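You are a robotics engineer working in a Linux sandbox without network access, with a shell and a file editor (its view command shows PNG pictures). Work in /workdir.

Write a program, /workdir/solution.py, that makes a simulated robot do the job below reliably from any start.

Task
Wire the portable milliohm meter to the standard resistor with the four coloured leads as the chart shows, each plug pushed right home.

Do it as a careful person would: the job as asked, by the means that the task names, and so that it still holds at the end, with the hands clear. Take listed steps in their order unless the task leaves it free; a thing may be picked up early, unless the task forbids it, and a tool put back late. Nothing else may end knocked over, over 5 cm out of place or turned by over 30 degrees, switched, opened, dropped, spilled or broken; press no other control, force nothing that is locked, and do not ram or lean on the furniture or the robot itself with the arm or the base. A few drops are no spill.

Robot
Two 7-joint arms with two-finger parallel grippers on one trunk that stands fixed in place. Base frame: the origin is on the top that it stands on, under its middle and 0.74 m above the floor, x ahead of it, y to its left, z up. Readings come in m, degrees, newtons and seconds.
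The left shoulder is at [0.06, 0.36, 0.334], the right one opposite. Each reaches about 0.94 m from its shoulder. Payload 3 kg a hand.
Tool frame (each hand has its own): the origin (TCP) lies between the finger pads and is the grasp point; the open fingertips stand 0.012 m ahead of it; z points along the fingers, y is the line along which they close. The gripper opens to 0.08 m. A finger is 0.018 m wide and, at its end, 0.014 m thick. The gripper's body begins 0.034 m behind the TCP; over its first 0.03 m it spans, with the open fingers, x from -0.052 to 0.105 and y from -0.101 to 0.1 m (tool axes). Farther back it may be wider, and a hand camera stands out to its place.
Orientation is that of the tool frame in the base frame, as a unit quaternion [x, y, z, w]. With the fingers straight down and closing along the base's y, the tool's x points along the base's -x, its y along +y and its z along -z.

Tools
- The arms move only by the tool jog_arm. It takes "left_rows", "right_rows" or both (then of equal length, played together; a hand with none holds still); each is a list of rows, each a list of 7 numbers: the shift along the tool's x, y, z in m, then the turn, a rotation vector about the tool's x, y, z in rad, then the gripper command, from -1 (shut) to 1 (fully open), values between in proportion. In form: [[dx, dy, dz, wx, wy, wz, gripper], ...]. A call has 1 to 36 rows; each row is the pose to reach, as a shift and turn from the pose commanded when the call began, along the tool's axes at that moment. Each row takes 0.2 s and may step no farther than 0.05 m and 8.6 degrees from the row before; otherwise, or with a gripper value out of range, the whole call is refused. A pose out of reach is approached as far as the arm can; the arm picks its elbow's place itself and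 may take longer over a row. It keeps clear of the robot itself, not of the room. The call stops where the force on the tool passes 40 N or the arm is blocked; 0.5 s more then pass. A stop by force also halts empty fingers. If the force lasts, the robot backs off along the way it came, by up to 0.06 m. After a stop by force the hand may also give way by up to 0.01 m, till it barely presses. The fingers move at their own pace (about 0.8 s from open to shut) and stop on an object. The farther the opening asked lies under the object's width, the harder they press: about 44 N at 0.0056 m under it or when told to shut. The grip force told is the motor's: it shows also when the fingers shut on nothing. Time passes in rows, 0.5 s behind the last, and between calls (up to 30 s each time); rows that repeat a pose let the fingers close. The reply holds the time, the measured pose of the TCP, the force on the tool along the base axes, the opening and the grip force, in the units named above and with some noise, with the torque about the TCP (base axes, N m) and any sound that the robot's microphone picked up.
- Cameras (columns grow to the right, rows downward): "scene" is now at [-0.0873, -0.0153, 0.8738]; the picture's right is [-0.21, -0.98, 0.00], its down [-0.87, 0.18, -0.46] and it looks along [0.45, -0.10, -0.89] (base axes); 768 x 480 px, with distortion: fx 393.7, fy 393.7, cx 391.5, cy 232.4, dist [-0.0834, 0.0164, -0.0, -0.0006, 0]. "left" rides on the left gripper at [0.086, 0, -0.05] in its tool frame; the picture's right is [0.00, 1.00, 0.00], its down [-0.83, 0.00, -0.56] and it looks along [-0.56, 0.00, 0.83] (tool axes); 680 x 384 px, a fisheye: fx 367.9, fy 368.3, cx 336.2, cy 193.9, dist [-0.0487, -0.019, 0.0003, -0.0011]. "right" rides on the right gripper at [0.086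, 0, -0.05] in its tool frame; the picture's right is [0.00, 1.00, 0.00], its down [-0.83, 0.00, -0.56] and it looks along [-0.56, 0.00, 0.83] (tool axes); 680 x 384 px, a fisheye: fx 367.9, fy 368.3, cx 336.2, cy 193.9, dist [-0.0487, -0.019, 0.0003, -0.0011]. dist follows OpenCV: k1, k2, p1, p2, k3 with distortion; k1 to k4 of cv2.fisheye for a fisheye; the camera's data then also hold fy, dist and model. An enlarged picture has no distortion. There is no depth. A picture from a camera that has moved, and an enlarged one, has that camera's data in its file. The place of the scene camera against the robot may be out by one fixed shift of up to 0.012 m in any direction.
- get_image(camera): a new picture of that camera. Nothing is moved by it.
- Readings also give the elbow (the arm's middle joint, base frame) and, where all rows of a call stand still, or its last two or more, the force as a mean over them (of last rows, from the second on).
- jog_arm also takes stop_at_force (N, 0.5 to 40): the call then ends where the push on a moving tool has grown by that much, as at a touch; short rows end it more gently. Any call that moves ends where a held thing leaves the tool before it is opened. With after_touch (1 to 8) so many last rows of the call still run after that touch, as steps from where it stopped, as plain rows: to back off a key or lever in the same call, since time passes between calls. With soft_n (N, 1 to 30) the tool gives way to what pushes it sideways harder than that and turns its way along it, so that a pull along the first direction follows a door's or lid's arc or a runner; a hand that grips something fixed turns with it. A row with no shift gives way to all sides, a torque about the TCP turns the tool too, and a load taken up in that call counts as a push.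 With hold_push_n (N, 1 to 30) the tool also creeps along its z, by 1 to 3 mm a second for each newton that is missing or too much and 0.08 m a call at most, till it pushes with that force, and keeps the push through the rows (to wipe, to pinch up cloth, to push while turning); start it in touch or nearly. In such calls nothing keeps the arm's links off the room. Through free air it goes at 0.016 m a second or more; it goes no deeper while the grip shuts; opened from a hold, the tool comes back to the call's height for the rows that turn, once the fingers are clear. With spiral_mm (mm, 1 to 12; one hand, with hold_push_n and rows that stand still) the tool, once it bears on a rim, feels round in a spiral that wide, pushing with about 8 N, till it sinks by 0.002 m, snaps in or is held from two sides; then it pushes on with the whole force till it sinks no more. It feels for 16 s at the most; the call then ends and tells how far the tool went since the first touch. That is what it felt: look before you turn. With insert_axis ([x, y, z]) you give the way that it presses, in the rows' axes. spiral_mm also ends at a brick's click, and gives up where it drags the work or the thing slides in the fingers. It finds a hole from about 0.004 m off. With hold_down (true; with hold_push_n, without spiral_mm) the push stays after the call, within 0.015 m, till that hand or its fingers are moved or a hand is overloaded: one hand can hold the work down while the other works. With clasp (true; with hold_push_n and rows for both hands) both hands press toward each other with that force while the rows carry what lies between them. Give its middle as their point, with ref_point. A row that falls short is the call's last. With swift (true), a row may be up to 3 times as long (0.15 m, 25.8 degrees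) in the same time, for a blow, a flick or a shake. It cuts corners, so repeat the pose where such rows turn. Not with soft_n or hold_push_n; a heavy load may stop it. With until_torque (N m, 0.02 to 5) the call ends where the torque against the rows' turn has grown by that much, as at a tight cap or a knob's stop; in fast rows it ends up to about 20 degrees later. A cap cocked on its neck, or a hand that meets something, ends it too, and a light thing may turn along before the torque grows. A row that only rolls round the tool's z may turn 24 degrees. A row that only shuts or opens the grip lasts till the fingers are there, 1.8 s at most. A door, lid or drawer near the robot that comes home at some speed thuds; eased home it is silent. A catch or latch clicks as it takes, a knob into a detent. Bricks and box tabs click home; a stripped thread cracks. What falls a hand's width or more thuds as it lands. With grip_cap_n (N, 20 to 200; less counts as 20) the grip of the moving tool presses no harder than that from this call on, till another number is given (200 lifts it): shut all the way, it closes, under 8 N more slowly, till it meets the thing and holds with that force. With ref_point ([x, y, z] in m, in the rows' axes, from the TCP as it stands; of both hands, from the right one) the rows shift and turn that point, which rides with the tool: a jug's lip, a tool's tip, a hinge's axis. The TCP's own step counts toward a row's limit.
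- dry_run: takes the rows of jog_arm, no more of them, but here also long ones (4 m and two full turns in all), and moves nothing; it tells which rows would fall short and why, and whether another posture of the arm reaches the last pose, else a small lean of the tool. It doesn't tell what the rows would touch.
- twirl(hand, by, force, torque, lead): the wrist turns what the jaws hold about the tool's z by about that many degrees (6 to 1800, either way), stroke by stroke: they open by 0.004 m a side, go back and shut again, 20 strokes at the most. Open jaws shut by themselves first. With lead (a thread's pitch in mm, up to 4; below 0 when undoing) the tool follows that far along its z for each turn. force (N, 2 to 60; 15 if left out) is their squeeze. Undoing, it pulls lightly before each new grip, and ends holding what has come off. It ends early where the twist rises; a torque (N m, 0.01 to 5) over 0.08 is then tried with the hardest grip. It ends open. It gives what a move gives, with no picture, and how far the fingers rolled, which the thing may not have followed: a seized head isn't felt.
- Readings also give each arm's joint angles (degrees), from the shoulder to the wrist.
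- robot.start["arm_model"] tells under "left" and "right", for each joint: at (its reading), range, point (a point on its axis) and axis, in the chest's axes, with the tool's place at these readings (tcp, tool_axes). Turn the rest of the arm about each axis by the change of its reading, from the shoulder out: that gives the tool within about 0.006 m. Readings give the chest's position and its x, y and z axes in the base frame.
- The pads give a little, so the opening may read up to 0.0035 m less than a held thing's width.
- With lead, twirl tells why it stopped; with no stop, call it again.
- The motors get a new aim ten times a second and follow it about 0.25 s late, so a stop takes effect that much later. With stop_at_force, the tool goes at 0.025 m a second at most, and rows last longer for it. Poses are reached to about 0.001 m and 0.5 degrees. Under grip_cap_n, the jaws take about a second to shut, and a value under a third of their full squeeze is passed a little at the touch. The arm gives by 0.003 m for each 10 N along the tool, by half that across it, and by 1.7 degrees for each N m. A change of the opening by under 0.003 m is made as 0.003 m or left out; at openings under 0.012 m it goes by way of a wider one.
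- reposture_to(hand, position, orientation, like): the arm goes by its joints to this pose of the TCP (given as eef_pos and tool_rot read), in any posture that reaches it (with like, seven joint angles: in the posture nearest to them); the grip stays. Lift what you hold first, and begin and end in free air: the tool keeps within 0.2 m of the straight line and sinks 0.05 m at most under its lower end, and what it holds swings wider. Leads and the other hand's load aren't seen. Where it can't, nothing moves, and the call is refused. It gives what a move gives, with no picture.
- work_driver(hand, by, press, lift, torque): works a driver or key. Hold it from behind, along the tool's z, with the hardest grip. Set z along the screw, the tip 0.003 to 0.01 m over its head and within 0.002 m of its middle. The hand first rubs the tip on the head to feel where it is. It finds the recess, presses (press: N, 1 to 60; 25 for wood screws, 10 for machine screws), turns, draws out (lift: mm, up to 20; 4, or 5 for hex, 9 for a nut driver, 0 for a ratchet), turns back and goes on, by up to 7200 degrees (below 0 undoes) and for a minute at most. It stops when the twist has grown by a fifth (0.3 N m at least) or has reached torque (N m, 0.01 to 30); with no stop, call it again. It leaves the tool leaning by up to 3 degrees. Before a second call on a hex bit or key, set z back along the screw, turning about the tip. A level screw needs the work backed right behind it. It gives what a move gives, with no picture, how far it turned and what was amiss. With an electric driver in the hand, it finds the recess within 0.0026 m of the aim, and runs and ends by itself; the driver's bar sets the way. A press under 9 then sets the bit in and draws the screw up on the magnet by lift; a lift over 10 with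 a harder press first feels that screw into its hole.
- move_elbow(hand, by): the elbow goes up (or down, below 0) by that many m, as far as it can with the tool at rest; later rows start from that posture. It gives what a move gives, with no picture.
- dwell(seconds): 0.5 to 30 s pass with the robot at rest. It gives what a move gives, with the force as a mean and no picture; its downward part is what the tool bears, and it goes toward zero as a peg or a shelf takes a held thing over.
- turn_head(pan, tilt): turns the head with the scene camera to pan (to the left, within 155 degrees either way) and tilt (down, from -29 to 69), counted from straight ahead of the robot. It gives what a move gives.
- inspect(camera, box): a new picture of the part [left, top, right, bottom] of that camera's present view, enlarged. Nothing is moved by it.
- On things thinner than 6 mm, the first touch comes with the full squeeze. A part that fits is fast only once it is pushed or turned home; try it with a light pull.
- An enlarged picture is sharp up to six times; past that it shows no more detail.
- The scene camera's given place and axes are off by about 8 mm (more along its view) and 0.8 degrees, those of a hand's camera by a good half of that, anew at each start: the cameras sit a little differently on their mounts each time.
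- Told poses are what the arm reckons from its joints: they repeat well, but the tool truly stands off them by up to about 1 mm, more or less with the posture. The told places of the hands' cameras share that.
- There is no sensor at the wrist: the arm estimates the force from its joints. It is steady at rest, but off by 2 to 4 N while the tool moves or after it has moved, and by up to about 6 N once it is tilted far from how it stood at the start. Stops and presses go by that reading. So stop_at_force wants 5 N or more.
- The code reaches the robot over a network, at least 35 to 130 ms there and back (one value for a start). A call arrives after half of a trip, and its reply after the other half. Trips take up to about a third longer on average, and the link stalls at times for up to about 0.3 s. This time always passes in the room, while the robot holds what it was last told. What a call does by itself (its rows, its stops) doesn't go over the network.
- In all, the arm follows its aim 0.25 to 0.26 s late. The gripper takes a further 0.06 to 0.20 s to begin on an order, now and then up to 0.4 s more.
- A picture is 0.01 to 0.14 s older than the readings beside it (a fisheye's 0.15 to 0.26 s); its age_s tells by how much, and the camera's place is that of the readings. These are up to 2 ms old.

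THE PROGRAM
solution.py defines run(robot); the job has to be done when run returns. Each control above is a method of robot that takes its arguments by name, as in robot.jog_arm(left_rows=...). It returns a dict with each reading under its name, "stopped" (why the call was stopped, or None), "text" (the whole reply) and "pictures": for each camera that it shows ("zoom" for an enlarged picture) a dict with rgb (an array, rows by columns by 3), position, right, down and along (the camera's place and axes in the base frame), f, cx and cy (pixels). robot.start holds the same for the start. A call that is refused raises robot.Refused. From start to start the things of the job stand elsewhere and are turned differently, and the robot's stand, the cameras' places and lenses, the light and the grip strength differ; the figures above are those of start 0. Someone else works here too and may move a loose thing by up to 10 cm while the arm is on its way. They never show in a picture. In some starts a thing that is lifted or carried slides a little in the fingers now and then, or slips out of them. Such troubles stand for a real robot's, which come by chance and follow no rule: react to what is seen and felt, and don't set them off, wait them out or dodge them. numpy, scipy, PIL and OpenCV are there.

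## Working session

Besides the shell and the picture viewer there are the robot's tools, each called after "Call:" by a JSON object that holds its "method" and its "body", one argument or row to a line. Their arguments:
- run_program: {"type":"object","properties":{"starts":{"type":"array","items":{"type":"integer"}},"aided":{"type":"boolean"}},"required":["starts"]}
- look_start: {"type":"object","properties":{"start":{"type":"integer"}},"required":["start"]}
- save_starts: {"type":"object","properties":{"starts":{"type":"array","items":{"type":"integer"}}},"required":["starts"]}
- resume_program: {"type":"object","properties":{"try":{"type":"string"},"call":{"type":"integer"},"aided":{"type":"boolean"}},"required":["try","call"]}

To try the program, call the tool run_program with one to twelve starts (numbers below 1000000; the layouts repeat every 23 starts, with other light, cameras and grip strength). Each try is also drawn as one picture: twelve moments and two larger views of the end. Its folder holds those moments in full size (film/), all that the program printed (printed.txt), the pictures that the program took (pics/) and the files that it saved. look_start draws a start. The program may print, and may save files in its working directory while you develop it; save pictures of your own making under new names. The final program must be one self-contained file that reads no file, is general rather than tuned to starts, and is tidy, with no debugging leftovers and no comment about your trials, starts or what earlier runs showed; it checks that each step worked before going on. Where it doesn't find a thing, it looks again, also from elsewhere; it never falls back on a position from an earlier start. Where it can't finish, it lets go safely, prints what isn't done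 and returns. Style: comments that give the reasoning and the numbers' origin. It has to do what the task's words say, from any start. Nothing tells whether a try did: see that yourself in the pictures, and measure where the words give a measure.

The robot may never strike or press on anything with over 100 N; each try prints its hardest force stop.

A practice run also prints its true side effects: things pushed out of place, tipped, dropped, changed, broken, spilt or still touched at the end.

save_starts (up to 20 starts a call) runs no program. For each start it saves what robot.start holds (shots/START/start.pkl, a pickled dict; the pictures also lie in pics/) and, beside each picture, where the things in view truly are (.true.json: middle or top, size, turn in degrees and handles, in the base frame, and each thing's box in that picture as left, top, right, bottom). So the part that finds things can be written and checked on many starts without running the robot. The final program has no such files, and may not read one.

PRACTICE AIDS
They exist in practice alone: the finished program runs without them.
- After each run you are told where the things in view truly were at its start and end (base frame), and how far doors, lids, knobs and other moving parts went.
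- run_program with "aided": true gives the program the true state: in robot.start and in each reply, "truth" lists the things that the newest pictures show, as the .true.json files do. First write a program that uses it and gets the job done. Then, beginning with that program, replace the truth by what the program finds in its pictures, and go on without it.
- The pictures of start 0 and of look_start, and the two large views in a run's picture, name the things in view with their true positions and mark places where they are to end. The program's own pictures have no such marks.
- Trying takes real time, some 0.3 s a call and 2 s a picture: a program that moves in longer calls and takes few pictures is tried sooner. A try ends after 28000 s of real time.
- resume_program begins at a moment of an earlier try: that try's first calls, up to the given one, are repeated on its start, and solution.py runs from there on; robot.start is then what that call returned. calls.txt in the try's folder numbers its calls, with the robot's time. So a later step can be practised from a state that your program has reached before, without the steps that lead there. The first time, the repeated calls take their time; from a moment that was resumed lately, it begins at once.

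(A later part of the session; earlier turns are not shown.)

```bash
cd /workdir && wc -l src/*.py && cat dev/sum.sh && cat dev/mk.sh && cat src/60_job.py
```

```text
  112 src/10_geometry.py
  133 src/20_sockets.py
  263 src/30_plugs.py
  230 src/40_arms.py
   96 src/50_bench.py
   65 src/55_grasps.py
  477 src/60_job.py
 1376 total
#!/bin/bash
# usage: sum.sh NNN  -> one line per plug
cd /workdir
for d in runs/$1_start*; do echo "--- $d"; grep "=====\|^SEEN\|^LEFT\|^Setb\|^GAP\|^REFUSED\|^Traceback\|Error\|^Not done\|^WALL\|^TOW\|leant\|^MOVED\|^OUT" $d/printed.txt | sed -E 's/array//g; s/ +/ /g; s/[()]//g; s/\x27//g; s/\[ /[/g; s/ \]/]/g' | uniq | tr '\n' ';' | sed 's/=====/\n/g' | cut -c1-${2:-420}; echo; done
#!/bin/bash
# usage: mk.sh [extra files]; builds the practice solution.  mk.sh final: the clean one
cd /workdir
if [ "$1" = final ]; then cat src/[0-9]*.py | grep -v '^ *#@' > solution.py
else cat src/[0-9]*.py "$@" dev/wrap.py | sed 's/^\( *\)#@ /\1/' > solution.py; fi
python3 -m py_compile solution.py && wc -l solution.py


# ---------------------------------------------------------------------------- the job

# The hand works from behind a socket, so the resistor's front row (yellow, green) comes first.
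ORDER = ("yellow", "green", "black", "red")
MOST_SETBACKS = 8
# Where the pin is tried, from the aim: a socket draws it in from about 1 mm off. The aim is least
# sure along x, where the plug may also turn in the fingers.
HOPS = 0.0013 * np.array([(0.3, 0, 0), (1.3, 0, 0), (-0.8, 0, 0), (0.3, 1.2, 0), (0.3, -1.2, 0), (2.3, 0, 0)])
# A plug takes up to about 25 N.
PUSH_FORCE = 30.0
# A plug's height is measured to about 0.4 mm; on a cord it stands 2 mm off home at least.
HOME_GAP = 0.0014
# Turns (degrees) that work a cord out from under a plug, and keep the gripper off the plugs next to it.
TWISTS = (0, 0, 0, 0, 0, 7, 14, 21, 14, 7, 0, -7, -14, -21, -14, -7, 0, 0)
# A standing plug is taken as with this tilt, so that the hand's camera stays above the panel.
REGRIP_TILT = 58.0


class Job:
    def __init__(self, robot):
        readings = dict(robot.start)
        self.arms = [Arm(robot, readings, side) for side in ("left", "right")]
        self.troubles = (Setback, robot.Refused)
        self.bench = None
        self.sides = {}
        self.surveys = {}
        self.failed_grasps = []
        self.in_hand = None
        self.not_home = set()
        self.setbacks = dict.fromkeys(ORDER, 0)

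    def other(self, arm):
        return self.arms[arm is self.arms[0]]

    def nearest_arm(self, place):
        return self.arms[int(place[1] < self.bench.beside_board(0, 0.0))]

    def rest(self, arm):
        """Takes an arm out to its own side, where it leaves the other the whole board."""
        pose = np.array([*(arm.base + 0.36 * heading(arm.sign * 65.0)), arm.sign * 65.0, 20.0])
        if not arm.is_at(pose):
            arm.swing(pose)

    # ------------------------------------------------------------------------ the kit

    def prepare(self):
        for arm in self.arms:
            # The hands start as low as the chart's top, and a swing may dip by 5 cm.
            arm.move(shifted(arm.pose(), max(0.35 - arm.pose()[2], 0.0) * UP))
            self.rest(arm)
        found = [self.calibrate(arm) for arm in self.arms]
        self.bench = Bench({name: (found[0][name] + found[1][name]) / 2 for name in PANEL_HALF})

    def find_kit(self, arm):
        """Searches the part of the bench that both arms reach."""
        for x, y in ((0.32, -0.10), (0.28, -0.22), (0.36, 0.05), (0.45, -0.10), (0.30, 0.20)):
            arm.swing(viewpoint([x, y, PANEL_HEIGHT], 0.33, 0.0, CAMERA_DOWN_TILT))
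            view = arm.look()
            collars = find_collars(view, (x, y), (0.18, 0.36))
            panels = {name: find_panel(view, collars, name) for name in PANEL_HALF}
            if all(pose is not None for pose in panels.values()):
                return view, Bench(panels)
        raise Setback("the meter and the resistor were not found")

    def calibrate(self, arm):
        """Finds the error of an arm's camera, and gives the panels' poses as that arm sees them."""
        view, bench = self.find_kit(arm)
        middle = bench.middle()
        views = [view]
        for pose in (viewpoint(middle, 0.24, -90.0 * arm.sign, 10.0),
                     viewpoint(middle, 0.20, -180.0 * arm.sign, 0.0),
                     np.array([*(middle + (0.06, 0.0, 0.13)), -180.0 * arm.sign, -39.0])):
            if arm.reaches(arm.roomy(pose)):
                arm.move(arm.roomy(pose))
                views.append(arm.look())
        bench.travel(arm, shifted(arm.pose(), 0.12 * UP))
        self.rest(arm)
        sightings = []
        for view in views:
            pairs = [(name, view.project(place)) for place, _ in find_collars(view, middle, (0.09, 0.22))
                     for name in SOCKETS if np.linalg.norm(place - bench.socket(name)) < 0.021]
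            if pairs:
                sightings.append((view.picture, *zip(*pairs)))
        arm.mount, panels = calibrate(sightings, bench.panels)
        #@ print("CAL", arm.mount, panels, [len(s[1]) for s in sightings])
        return panels

    def check_kit(self, arm):
        """Looks the panels over for one that has moved and for plugs that have come out."""
        self.rest(self.other(arm))
        arm.opening = FULL_OPENING
        arm.swing(arm.roomy(viewpoint(self.bench.middle(), 0.33, 0.0, 44.0)))
        for panel, pose in self.bench.panels.items():
            view = arm.look(on_panel(pose, (0.0, 0.0)), 0.17)
            self.bench.follow(view, panel)
            #@ bare = self.bench.bare_sockets(view, panel); print("MOVED" if np.any(self.bench.panels[panel] != pose) else "OUT" if bare & self.bench.seated else "BARE", sorted(bare), self.bench.panels[panel])
            self.bench.seated -= self.bench.bare_sockets(view, panel)
        self.not_home &= self.bench.seated

    # ------------------------------------------------------------------------ taking up a plug

    def survey(self, sign, x, turn):
        """Three views of the bench to the left of the board (sign 1), to its right, or of the kit (0).
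        With the hand turned inward by 90 degrees, the pictures' long side runs along x."""
        middle = np.array([x, self.bench.beside_board(sign, 0.2), 0.0])
        arm = self.arms[int(middle[1] < 0.0)]
        yaw = -turn * arm.sign
        self.rest(self.other(arm))
        arm.opening = FULL_OPENING
        views = []
        for way, offset, tilt in ((0.0, 0.05, 52.0), (90.0, 0.07, 42.0), (-90.0, 0.07, 42.0)):
            pose = arm.roomy(viewpoint(middle + offset * heading(yaw + way), 0.42, yaw, tilt))
            (arm.move if views else arm.swing)(pose)
            views.append(arm.look())
        self.surveys[sign] = views
        return views, middle

    def is_loose(self, plug):
        """Tells a loose plug from one in its socket, and from marks on the panels' walls. One that
        lies on a known top is set to that top's height, which is surer than the measured one."""
        lying = self.bench.height(plug.middle) + BODY_HALF_WIDTH
        if abs(plug.middle[2] - lying) < 0.0105:
            plug.middle[2] = lying
        return plug.middle[2] >= lying and all(np.linalg.norm((plug.middle - self.bench.socket(name))[:2]) > 0.025
                                               for name in self.bench.seated)

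    def grasp_options(self, target, loose):
        """The ways to take a plug or a piece of cord, as (cost, target, grasp)."""
        others = [plug for plug in loose if plug is not target]
        to_ends = [plug.middle - target.middle for plug in others if plug.colour == target.colour]
        options = []
        for grasp in all_grasps(self.arms):
            if isinstance(target, Cord):
                if grasp.tilt or grasp.skew:
                    continue
                # A cord is the last resort, and is best taken near its plug.
                cost = 9 + 20 * min(map(np.linalg.norm, to_ends), default=0.2)
            else:
                # The hand turns inward with a plug, which winds the inner one's cord round the fingers.
                cost = any(grasp.arm.sign * way @ target.axes[:, 1] < 0 for way in to_ends)
            if grasp.is_open(self.bench, target, 0.003, others):
                cost += sum(2 + 2 * (grasp.tilt == tried.tilt) for place, tried in self.failed_grasps
                            if np.linalg.norm(place - target.middle) < 0.02)
                cost += 4.5 * (grasp.arm is not self.nearest_arm(target.middle))
                options.append((cost + grasp.cost(target) + 8 * (1 - target.score), target, grasp))
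        return options

    def search(self, colour):
        """Searches the bench for a lead's loose end. Gives the ways to take it or its cord, best first."""
        signs = sorted((1, -1, 0), key=lambda sign: sign != self.sides.get(colour))
        options = []
        for (x, turn), sign in itertools.product(((0.31, 0.0), (0.38, 90.0), (0.22, 0.0)), signs):
            try:
                views, middle = self.survey(sign, x, turn)
            except Setback:
                continue
            loose = [plug for any_colour in CHART for plug in locate_plugs(views, any_colour, middle, (0.28, 0.33))
                     if self.is_loose(plug)]
            # Dark corners and loops of cord score up to 0.47, plugs in plain view 0.6 and more.
            sure = {plug.colour for plug in loose if plug.score > 0.52}
            self.sides.update(dict.fromkeys(sure, sign))
            #@ print("SURVEY", sign, x, [(p.colour, p.middle.round(3).tolist(), round(yaw_of(-p.axis)), round(p.score, 2)) for p in loose])
            targets = [plug for plug in loose if plug.colour == colour] + locate_cords(views, colour, middle, (0.28, 0.33))
            options += [option for target in targets for option in self.grasp_options(target, loose)]
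            if colour in sure and options:
                break
        return sorted(options, key=lambda option: option[0])

    def approach(self, colour):
        """Brings a hand over a lead's loose end, or failing that over its cord."""
        for _, target, grasp in self.search(colour)[:8]:
            arm, pose = grasp.arm, grasp.pose(target)
            #@ print("OPTION" if grasp.fits_socket else "TOW", type(grasp).__name__, type(target).__name__, round(_, 1), target.middle.round(3), arm.side, grasp.turn, grasp.tilt)
            self.rest(self.other(arm))
            arm.opening = grasp.opening + 0.006
            self.failed_grasps.append((target.middle, grasp))
            self.bench.travel(arm, pose)
            if arm.reaches(shifted(pose, 0.04 * UP), pose):
                # Not all that stands on and round the bench is known, so the hand feels its way down.
                if arm.feel(shifted(pose, 0.04 * UP), 15.0, 0.02):
                    raise Setback(f"something stands over the {colour} lead")
                return target, grasp
        raise Setback(f"the {colour} lead could not be reached")

    def look_closely(self, arm, plug):
        view = arm.look(plug.middle, 0.05)
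        for near in spot_plugs(view, plug.colour, plug.middle, (0.04, 0.04), plug.middle[2]):
            if np.linalg.norm(near.middle - plug.middle) < 0.015 and near.axis @ plug.axis > 0.9:
                return max((fit_plug(view, guess, UP, 0.005, 12.0) for guess in (near, near.on_edge())),
                           key=lambda fit: fit.score)
        raise Setback(f"the {plug.colour} plug is not where it was seen")

    def take(self, target, grasp):
        arm, pose = grasp.arm, grasp.pose(target)
        arm.opening = grasp.opening
        arm.move(shifted(pose, 0.018 * UP), step=0.01)
        arm.feel(pose, 8.0)
        # Fingers that stand on a cord stop 3 mm short, and still take the plug.
        if arm.pose()[2] > pose[2] + (0.0035 if grasp.fits_socket else 0.007):
            raise Setback(f"something is in the way at the {target.colour} lead")
        if not target.is_alone_in(arm.grip(0.0)):
            arm.grip(GRASP_OPENING)
            raise Setback(f"the fingers did not close on the {target.colour} lead alone")
        self.failed_grasps.pop()
        self.in_hand = target, grasp

    def tow(self, cord, grasp):
        """Draws a plug that no finger gets beside into the open, by its cord. The cord is let fall
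        from low down; laid down, it would coil round the fingers."""
        arm = grasp.arm
        self.take(cord, grasp)
        way = (self.bench.kit[0] + 0.08, self.bench.beside_board(self.nearest_arm(cord.middle).sign, 0.2)) - cord.middle[:2]
        # Little slack is sure to be left toward a plug that is in its socket.
        pull = np.append(way * min(1.0, 0.08 / np.linalg.norm(way)), 0.12)
        arm.feel(shifted(arm.pose(), pull), 10.0, 0.02)
        arm.grip(2 * GRASP_OPENING)
        self.in_hand = None
        self.lift(arm)

    def parking_places(self, target):
        """Where a held plug could lie in the open, its cord (0.49 m) running straight toward its
        socket. Places that a hand can take it from and that are free of other leads come first."""
        sockets = CHART[target.colour]
        seated = self.bench.seated.intersection(sockets)
        anchor = min((self.bench.socket(name) * (1, 1, 0) for name in seated or sockets),
                     key=lambda socket: np.linalg.norm(socket - target.middle))
        places = [Plug(target.colour, anchor + distance * heading(sign * bearing) + BODY_HALF_WIDTH * UP,
                       level_axes(heading(sign * (bearing + 10.0))))
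                  for bearing, distance, sign in itertools.product((70.0, 85.0, 55.0, 100.0), (0.32, 0.28, 0.36), (1, -1))]

        def drawback(place):
            arm = self.nearest_arm(place.middle)
            patch = level_grid(place.middle, (0.04, 0.03), 0.002, PIN_RADIUS, yaw_of(place.axis))
            clutter = sum(view.sample(patch, colour_map(view, colour)).mean()
                          for view in self.surveys.get(arm.sign, ()) for colour in CHART if colour != target.colour)
            # The cord may turn the plug a little once it is let go.
            blocked = sum(not Grasp(arm, turn).is_open(self.bench, place, 0.02) for turn in (-MOST_SKEW, 0.0, MOST_SKEW))
            return blocked, round(clutter / 0.05)

        return sorted(places, key=drawback)

    def lay_down(self):
        target, grasp = self.in_hand
        arm = grasp.arm
        straight = Grasp(arm, grasp.turn - grasp.skew, grasp.tilt)
        self.rest(self.other(arm))
        for place in self.parking_places(target):
            pose = shifted(straight.pose(place), 0.003 * UP)
            if straight.is_open(self.bench, place, 0.01):
                self.bench.travel(arm, pose)
                if arm.reaches(pose):
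                    if not arm.feel(shifted(pose, 0.02 * UP), 15.0, 0.02):
                        arm.feel(pose, 6.0)
                    break
        self.let_go(arm)
        self.lift(arm)

    def let_go(self, arm):
        """Opens the fingers and draws them back along their length."""
        self.in_hand = None
        arm.grip(0.022)
        arm.move(drawn_back(arm.pose(), 0.04))

    def pick(self, colour):
        """Takes a plug so that it fits a socket; one that lies badly for that is moved first.
        Gives the arm, and the plug in its tool frame."""
        for _ in range(4):
            target, grasp = self.approach(colour)
            arm = grasp.arm
            if isinstance(target, Cord):
                self.tow(target, grasp)
                continue
            self.take(self.look_closely(arm, target), grasp)
            if grasp.fits_socket:
                held = grasp.holding(colour)
                return arm, held.on_edge() if arm.reading("width") > WIDEST_FLAT else held
            self.lay_down()
        raise Setback(f"the {colour} plug does not come to lie where it can be taken")

    # ------------------------------------------------------------------------ plugging in

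    def way_to(self, arm, name, twin, end):
        """The poses by way of which a plug is carried, so that its cord falls where it does no harm."""
        socket, other = self.bench.socket(name), self.bench.socket(twin)
        yaw = arm.easy_yaw(socket, 180.0)
        if twin in self.bench.seated:
            # High behind the first plug, the cord comes off the panels and cannot wind round the
            # fingers. Coming down in front of the board then leaves the slack there.
            front = self.bench.kit[0] - 0.14
            return [np.array([other[0] + 0.05, other[1], 0.39, yaw, -40.0]),
                    np.array([front, 0.75 * other[1] + 0.25 * socket[1], 0.35, yaw, -40.0]),
                    np.array([front, 0.3 * other[1] + 0.7 * socket[1], TRAVEL_HEIGHT, yaw, -40.0]), end]
        # The first plug draws the second away from the arm's foot, into the open beside the board.
        y = self.bench.beside_board(self.nearest_arm(socket).sign, 0.2)
        return [np.array([0.53, y, 0.34, 0.4 * yaw, 0.0]),
                np.array([socket[0] + 0.08, 0.7 * y + 0.3 * socket[1], TRAVEL_HEIGHT, 0.9 * yaw, -40.0])]

    def watch_post(self, watcher, target, twin):
        """From where the idle hand sees a plug at target from the side, against the plain bench and
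        not in line with its twin."""
        backdrop = self.bench.beside_board(-watcher.sign, 0.24)
        tilt = 90.0 + CAMERA_DOWN_TILT - np.degrees(np.arctan2(target[2], abs(backdrop - target[1])))
        for slant, distance in sorted(itertools.product((0, 10, 20, 30), (0.30, 0.38, 0.46)),
                                      key=lambda pair: pair[0] + 150 * pair[1]):
            pose = viewpoint(target, distance, watcher.sign * (90.0 - slant), tilt)
            if (watcher.stretch(pose) > 0.27 and not watcher.is_cramped(pose) and self.bench.clearance(pose, 0.02) > 0.03
                    and abs((twin - target) @ tool_axes(pose)[:, 1]) > 0.02):
                break
        return pose

    def take_aim(self, arm, held, name):
        """Measures how the plug now sits in the fingers, and where its socket is. Gives both, or
        None if either is hidden. Each camera is trusted across its line of sight only."""
        pose = arm.pose()
        axes = tool_axes(pose)
        watcher = self.other(arm)
        socket = self.bench.socket(name)
        own = self.bench.sockets_seen(arm.look(socket, 0.035), socket, 0.03)
        view = watcher.look(socket + [(0.0, 0.05, 0.0), (0.0, -0.05, 0.0), (0.05, 0.0, 0.0)], 0.025)
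        across = self.bench.sockets_seen(view, socket, 0.13)
        guess = turned_in_hand(held, 5.0).out_of(pose[:3], axes)
        view = watcher.look(guess.middle, 0.04)
        if across:
            # The watcher sees the plug as far off as it sees the nearest socket.
            view.origin -= across[min(across, key=lambda other: np.linalg.norm(self.bench.socket(other) - socket))]
        seen = fit_plug(view, guess, axes[:, 1], 0.008, 25.0).into(pose[:3], axes)
        #@ print("SEEN %.0f s%.0f" % (pitch_of(seen), seen.score * 100), (seen.middle[::2] * 1000).round(1), "own", [(v * 1000).round(1)[:2] for n, v in own.items()], "acr", len(across))
        # A free outline scores 0.45 to 0.6.
        if seen.score < 0.41 or name not in {**own, **across}:
            return None
        return seen, socket + (own.get(name, np.zeros(3)) @ axes[:, 1]) * axes[:, 1]

    def enter(self, arm, held, name, shown):
        """Sets the pin into the socket's mouth. Gives the hand's pose with the plug right home."""
        yaw = arm.easy_yaw(shown[:3], self.bench.panels[SOCKETS[name][0]][2] + 180.0)
        for hop in HOPS:
            arm.move(shown)
            aim = self.take_aim(arm, held, name)
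            if aim is None:
                # A turn to and fro swings the cord out of the line of sight.
                self.bench.travel(arm, shown + (-0.03, 0.0, 0.12, -30.0 * arm.sign, 0.0), shown)
                arm.move(shifted(shown, (0.0, 0.015, 0.0)))
                aim = self.take_aim(arm, held, name)
            if aim is None:
                raise Setback(f"the {held.colour} plug or socket {name} cannot be seen")
            held, socket = aim
            # Past 51 degrees the hand's camera would meet the panel; a socket rights a plug by 6 more.
            if not 22.0 < pitch_of(held) < 57.0:
                raise Setback(f"the {held.colour} plug has turned too far in the fingers")
            home = pose_with(held.tip, socket + hop - (PIN_LENGTH + 0.0004) * UP, yaw, -min(pitch_of(held), 51.0))
            arm.move(shifted(home, 0.05 * UP), shifted(home, 0.021 * UP), step=0.012)
            arm.heard_snap = False
            # On the rim the pin stops 16 mm short of home, in the mouth 10 mm.
            arm.feel(shifted(home, 0.009 * UP), 6.0, 0.0015)
            #@ print("LEFT", ((arm.pose() - home)[:3] * 1000).round(1))
            if arm.pose()[2] < home[2] + 0.013:
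                return home
        raise Setback(f"the {held.colour} plug did not find socket {name}")

    def press(self, arm, name, twist=False):
        """Pushes straight down until the hand sinks no more, then takes most of the load off."""
        pose, socket = arm.pose(), self.bench.socket(name)
        downward = (-UP @ tool_axes(pose)).tolist()
        if twist:
            pivot = (socket - pose[:3]) @ tool_axes(pose)
            arm.jog(arm.rows([pose_with(pivot, socket, pose[3] + turn, pose[4]) for turn in TWISTS]),
                    hold_push_n=0.7 * PUSH_FORCE, insert_axis=downward)
        for _ in range(4):
            before = arm.pose()[2]
            arm.jog(np.zeros((6, 6)), hold_push_n=PUSH_FORCE, insert_axis=downward)
            if before - arm.pose()[2] < 0.0004:
                break
        # Leaning as it does, the arm gives by about 0.2 mm for each newton.
        arm.jog(arm.rows([shifted(arm.pose(), 0.00021 * max(arm.reading("contact_force")[2] - 3.0, 0.0) * UP)]))

    def push_home(self, arm, colour, name, home):
        """Presses a plug whose pin is in the socket's mouth, until it is seen to be right home."""
        if not arm.feel(shifted(home, -0.003 * UP), 12.0, 0.002) and not arm.heard_snap:
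            raise Setback(f"the {colour} plug gave way in the fingers at socket {name}")
        socket = self.bench.socket(name)
        grasp = Grasp(arm, 0.0, REGRIP_TILT)
        hold = pose_with(grasp.holding(colour).tip, socket - PIN_LENGTH * UP, home[3], REGRIP_TILT - 90.0)
        for attempt in range(5):
            self.press(arm, name, twist=attempt + arm.heard_snap > 1)
            self.let_go(arm)
            arm.move(drawn_back(hold, 0.04))
            gap = gap_under(arm.look(socket + 0.024 * UP, 0.032), colour, socket)
            #@ print("GAP", gap and round(gap * 1000, 1), "snap" * arm.heard_snap)
            if gap is None and not arm.heard_snap:
                raise Setback(f"the {colour} plug did not stay in socket {name}")
            if gap is None or gap < HOME_GAP:
                return
            # Let go, the plug has righted itself in the socket; a new grip then pushes it straight.
            arm.feel(shifted(hold, min(gap, 0.005) * UP), 10.0)
            if arm.grip(0.0) < 0.0098:
                raise Setback(f"the {colour} plug could not be taken again in socket {name}")
            self.in_hand = Plug(colour, socket, level_axes(-UP)), grasp
        # A plug that has not latched comes out freely. Pulling harder than this would lift the panel.
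        if not arm.feel(shifted(arm.pose(), PIN_LENGTH * UP), 9.0, 0.001):
            raise Setback(f"the {colour} plug does not go home in socket {name}")
        self.press(arm, name, twist=True)
        self.let_go(arm)
        self.not_home.add(name)

    def connect(self, colour):
        """Puts one more plug of that lead into its socket."""
        self.check_kit(self.arms[self.sides.get(colour, 1) < 0])
        arm, held = self.pick(colour)
        name, twin = sorted(CHART[colour], key=lambda name: (
            name in self.bench.seated, abs(self.bench.socket(name)[1] - arm.pose()[1])))
        watcher = self.other(arm)
        stage = self.bench.socket(name) + 0.085 * UP
        #@ print("=====", colour, name, arm.side)
        post = self.watch_post(watcher, stage, self.bench.socket(twin))
        shown = pose_with(held.middle, stage, arm.easy_yaw(stage, post[3] + 90.0 * watcher.sign), -pitch_of(held))
        self.bench.travel(arm, *self.way_to(arm, name, twin, shown))
        arm.move(shown)
        watcher.opening = FULL_OPENING
        watcher.swing(post)
        self.push_home(arm, colour, name, self.enter(arm, held, name, shown))
        self.bench.seated.add(name)
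        self.bench.travel(arm, shifted(arm.pose(), 0.14 * UP))

    # ------------------------------------------------------------------------ seeing it through

    def attempt(self, step, *arguments):
        """Runs a step and tells whether it worked."""
        try:
            step(*arguments)
        except self.troubles as trouble:
            print(f"Setback: {trouble}")
            return False
        return True

    def lift(self, arm):
        arm.move(shifted(arm.pose(), 0.025 * UP), step=0.005)
        self.bench.travel(arm, shifted(arm.pose(), max(0.28 - arm.pose()[2], 0.0) * UP))

    def clear_hands(self):
        """After a setback: lifts both hands, and lays down what one of them still holds."""
        for arm in self.arms:
            if arm.reading("width") < THINNEST_CORD:
                arm.opening = GRASP_OPENING
            self.attempt(self.lift, arm)
        if self.in_hand:
            arm = self.in_hand[1].arm
            if arm.opening == 0.0 and not self.attempt(self.lay_down):
                self.attempt(self.let_go, arm)
            self.in_hand = None

    def unfinished(self):
        return [colour for colour in ORDER if self.bench is None or self.bench.free(CHART[colour])]

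    def wire(self):
        while True:
            colours = [colour for colour in self.unfinished() if self.setbacks[colour] < MOST_SETBACKS]
            if not colours:
                return
            if not self.attempt(self.connect, colours[0]):
                self.setbacks[colours[0]] += 1
                self.clear_hands()
            if not self.unfinished():
                self.attempt(self.check_kit, self.arms[1])


def run(robot):
    job = Job(robot)
    if job.attempt(job.prepare) or job.attempt(job.prepare):
        job.wire()
    for arm in job.arms:
        job.attempt(job.rest, arm)
    for colour in job.unfinished():
        print("Not done: the {} lead does not join {} and {}.".format(colour, *CHART[colour]))
    for name in sorted(job.not_home):
        print(f"Not done: the plug in socket {name} was not seen to be right home.")
```

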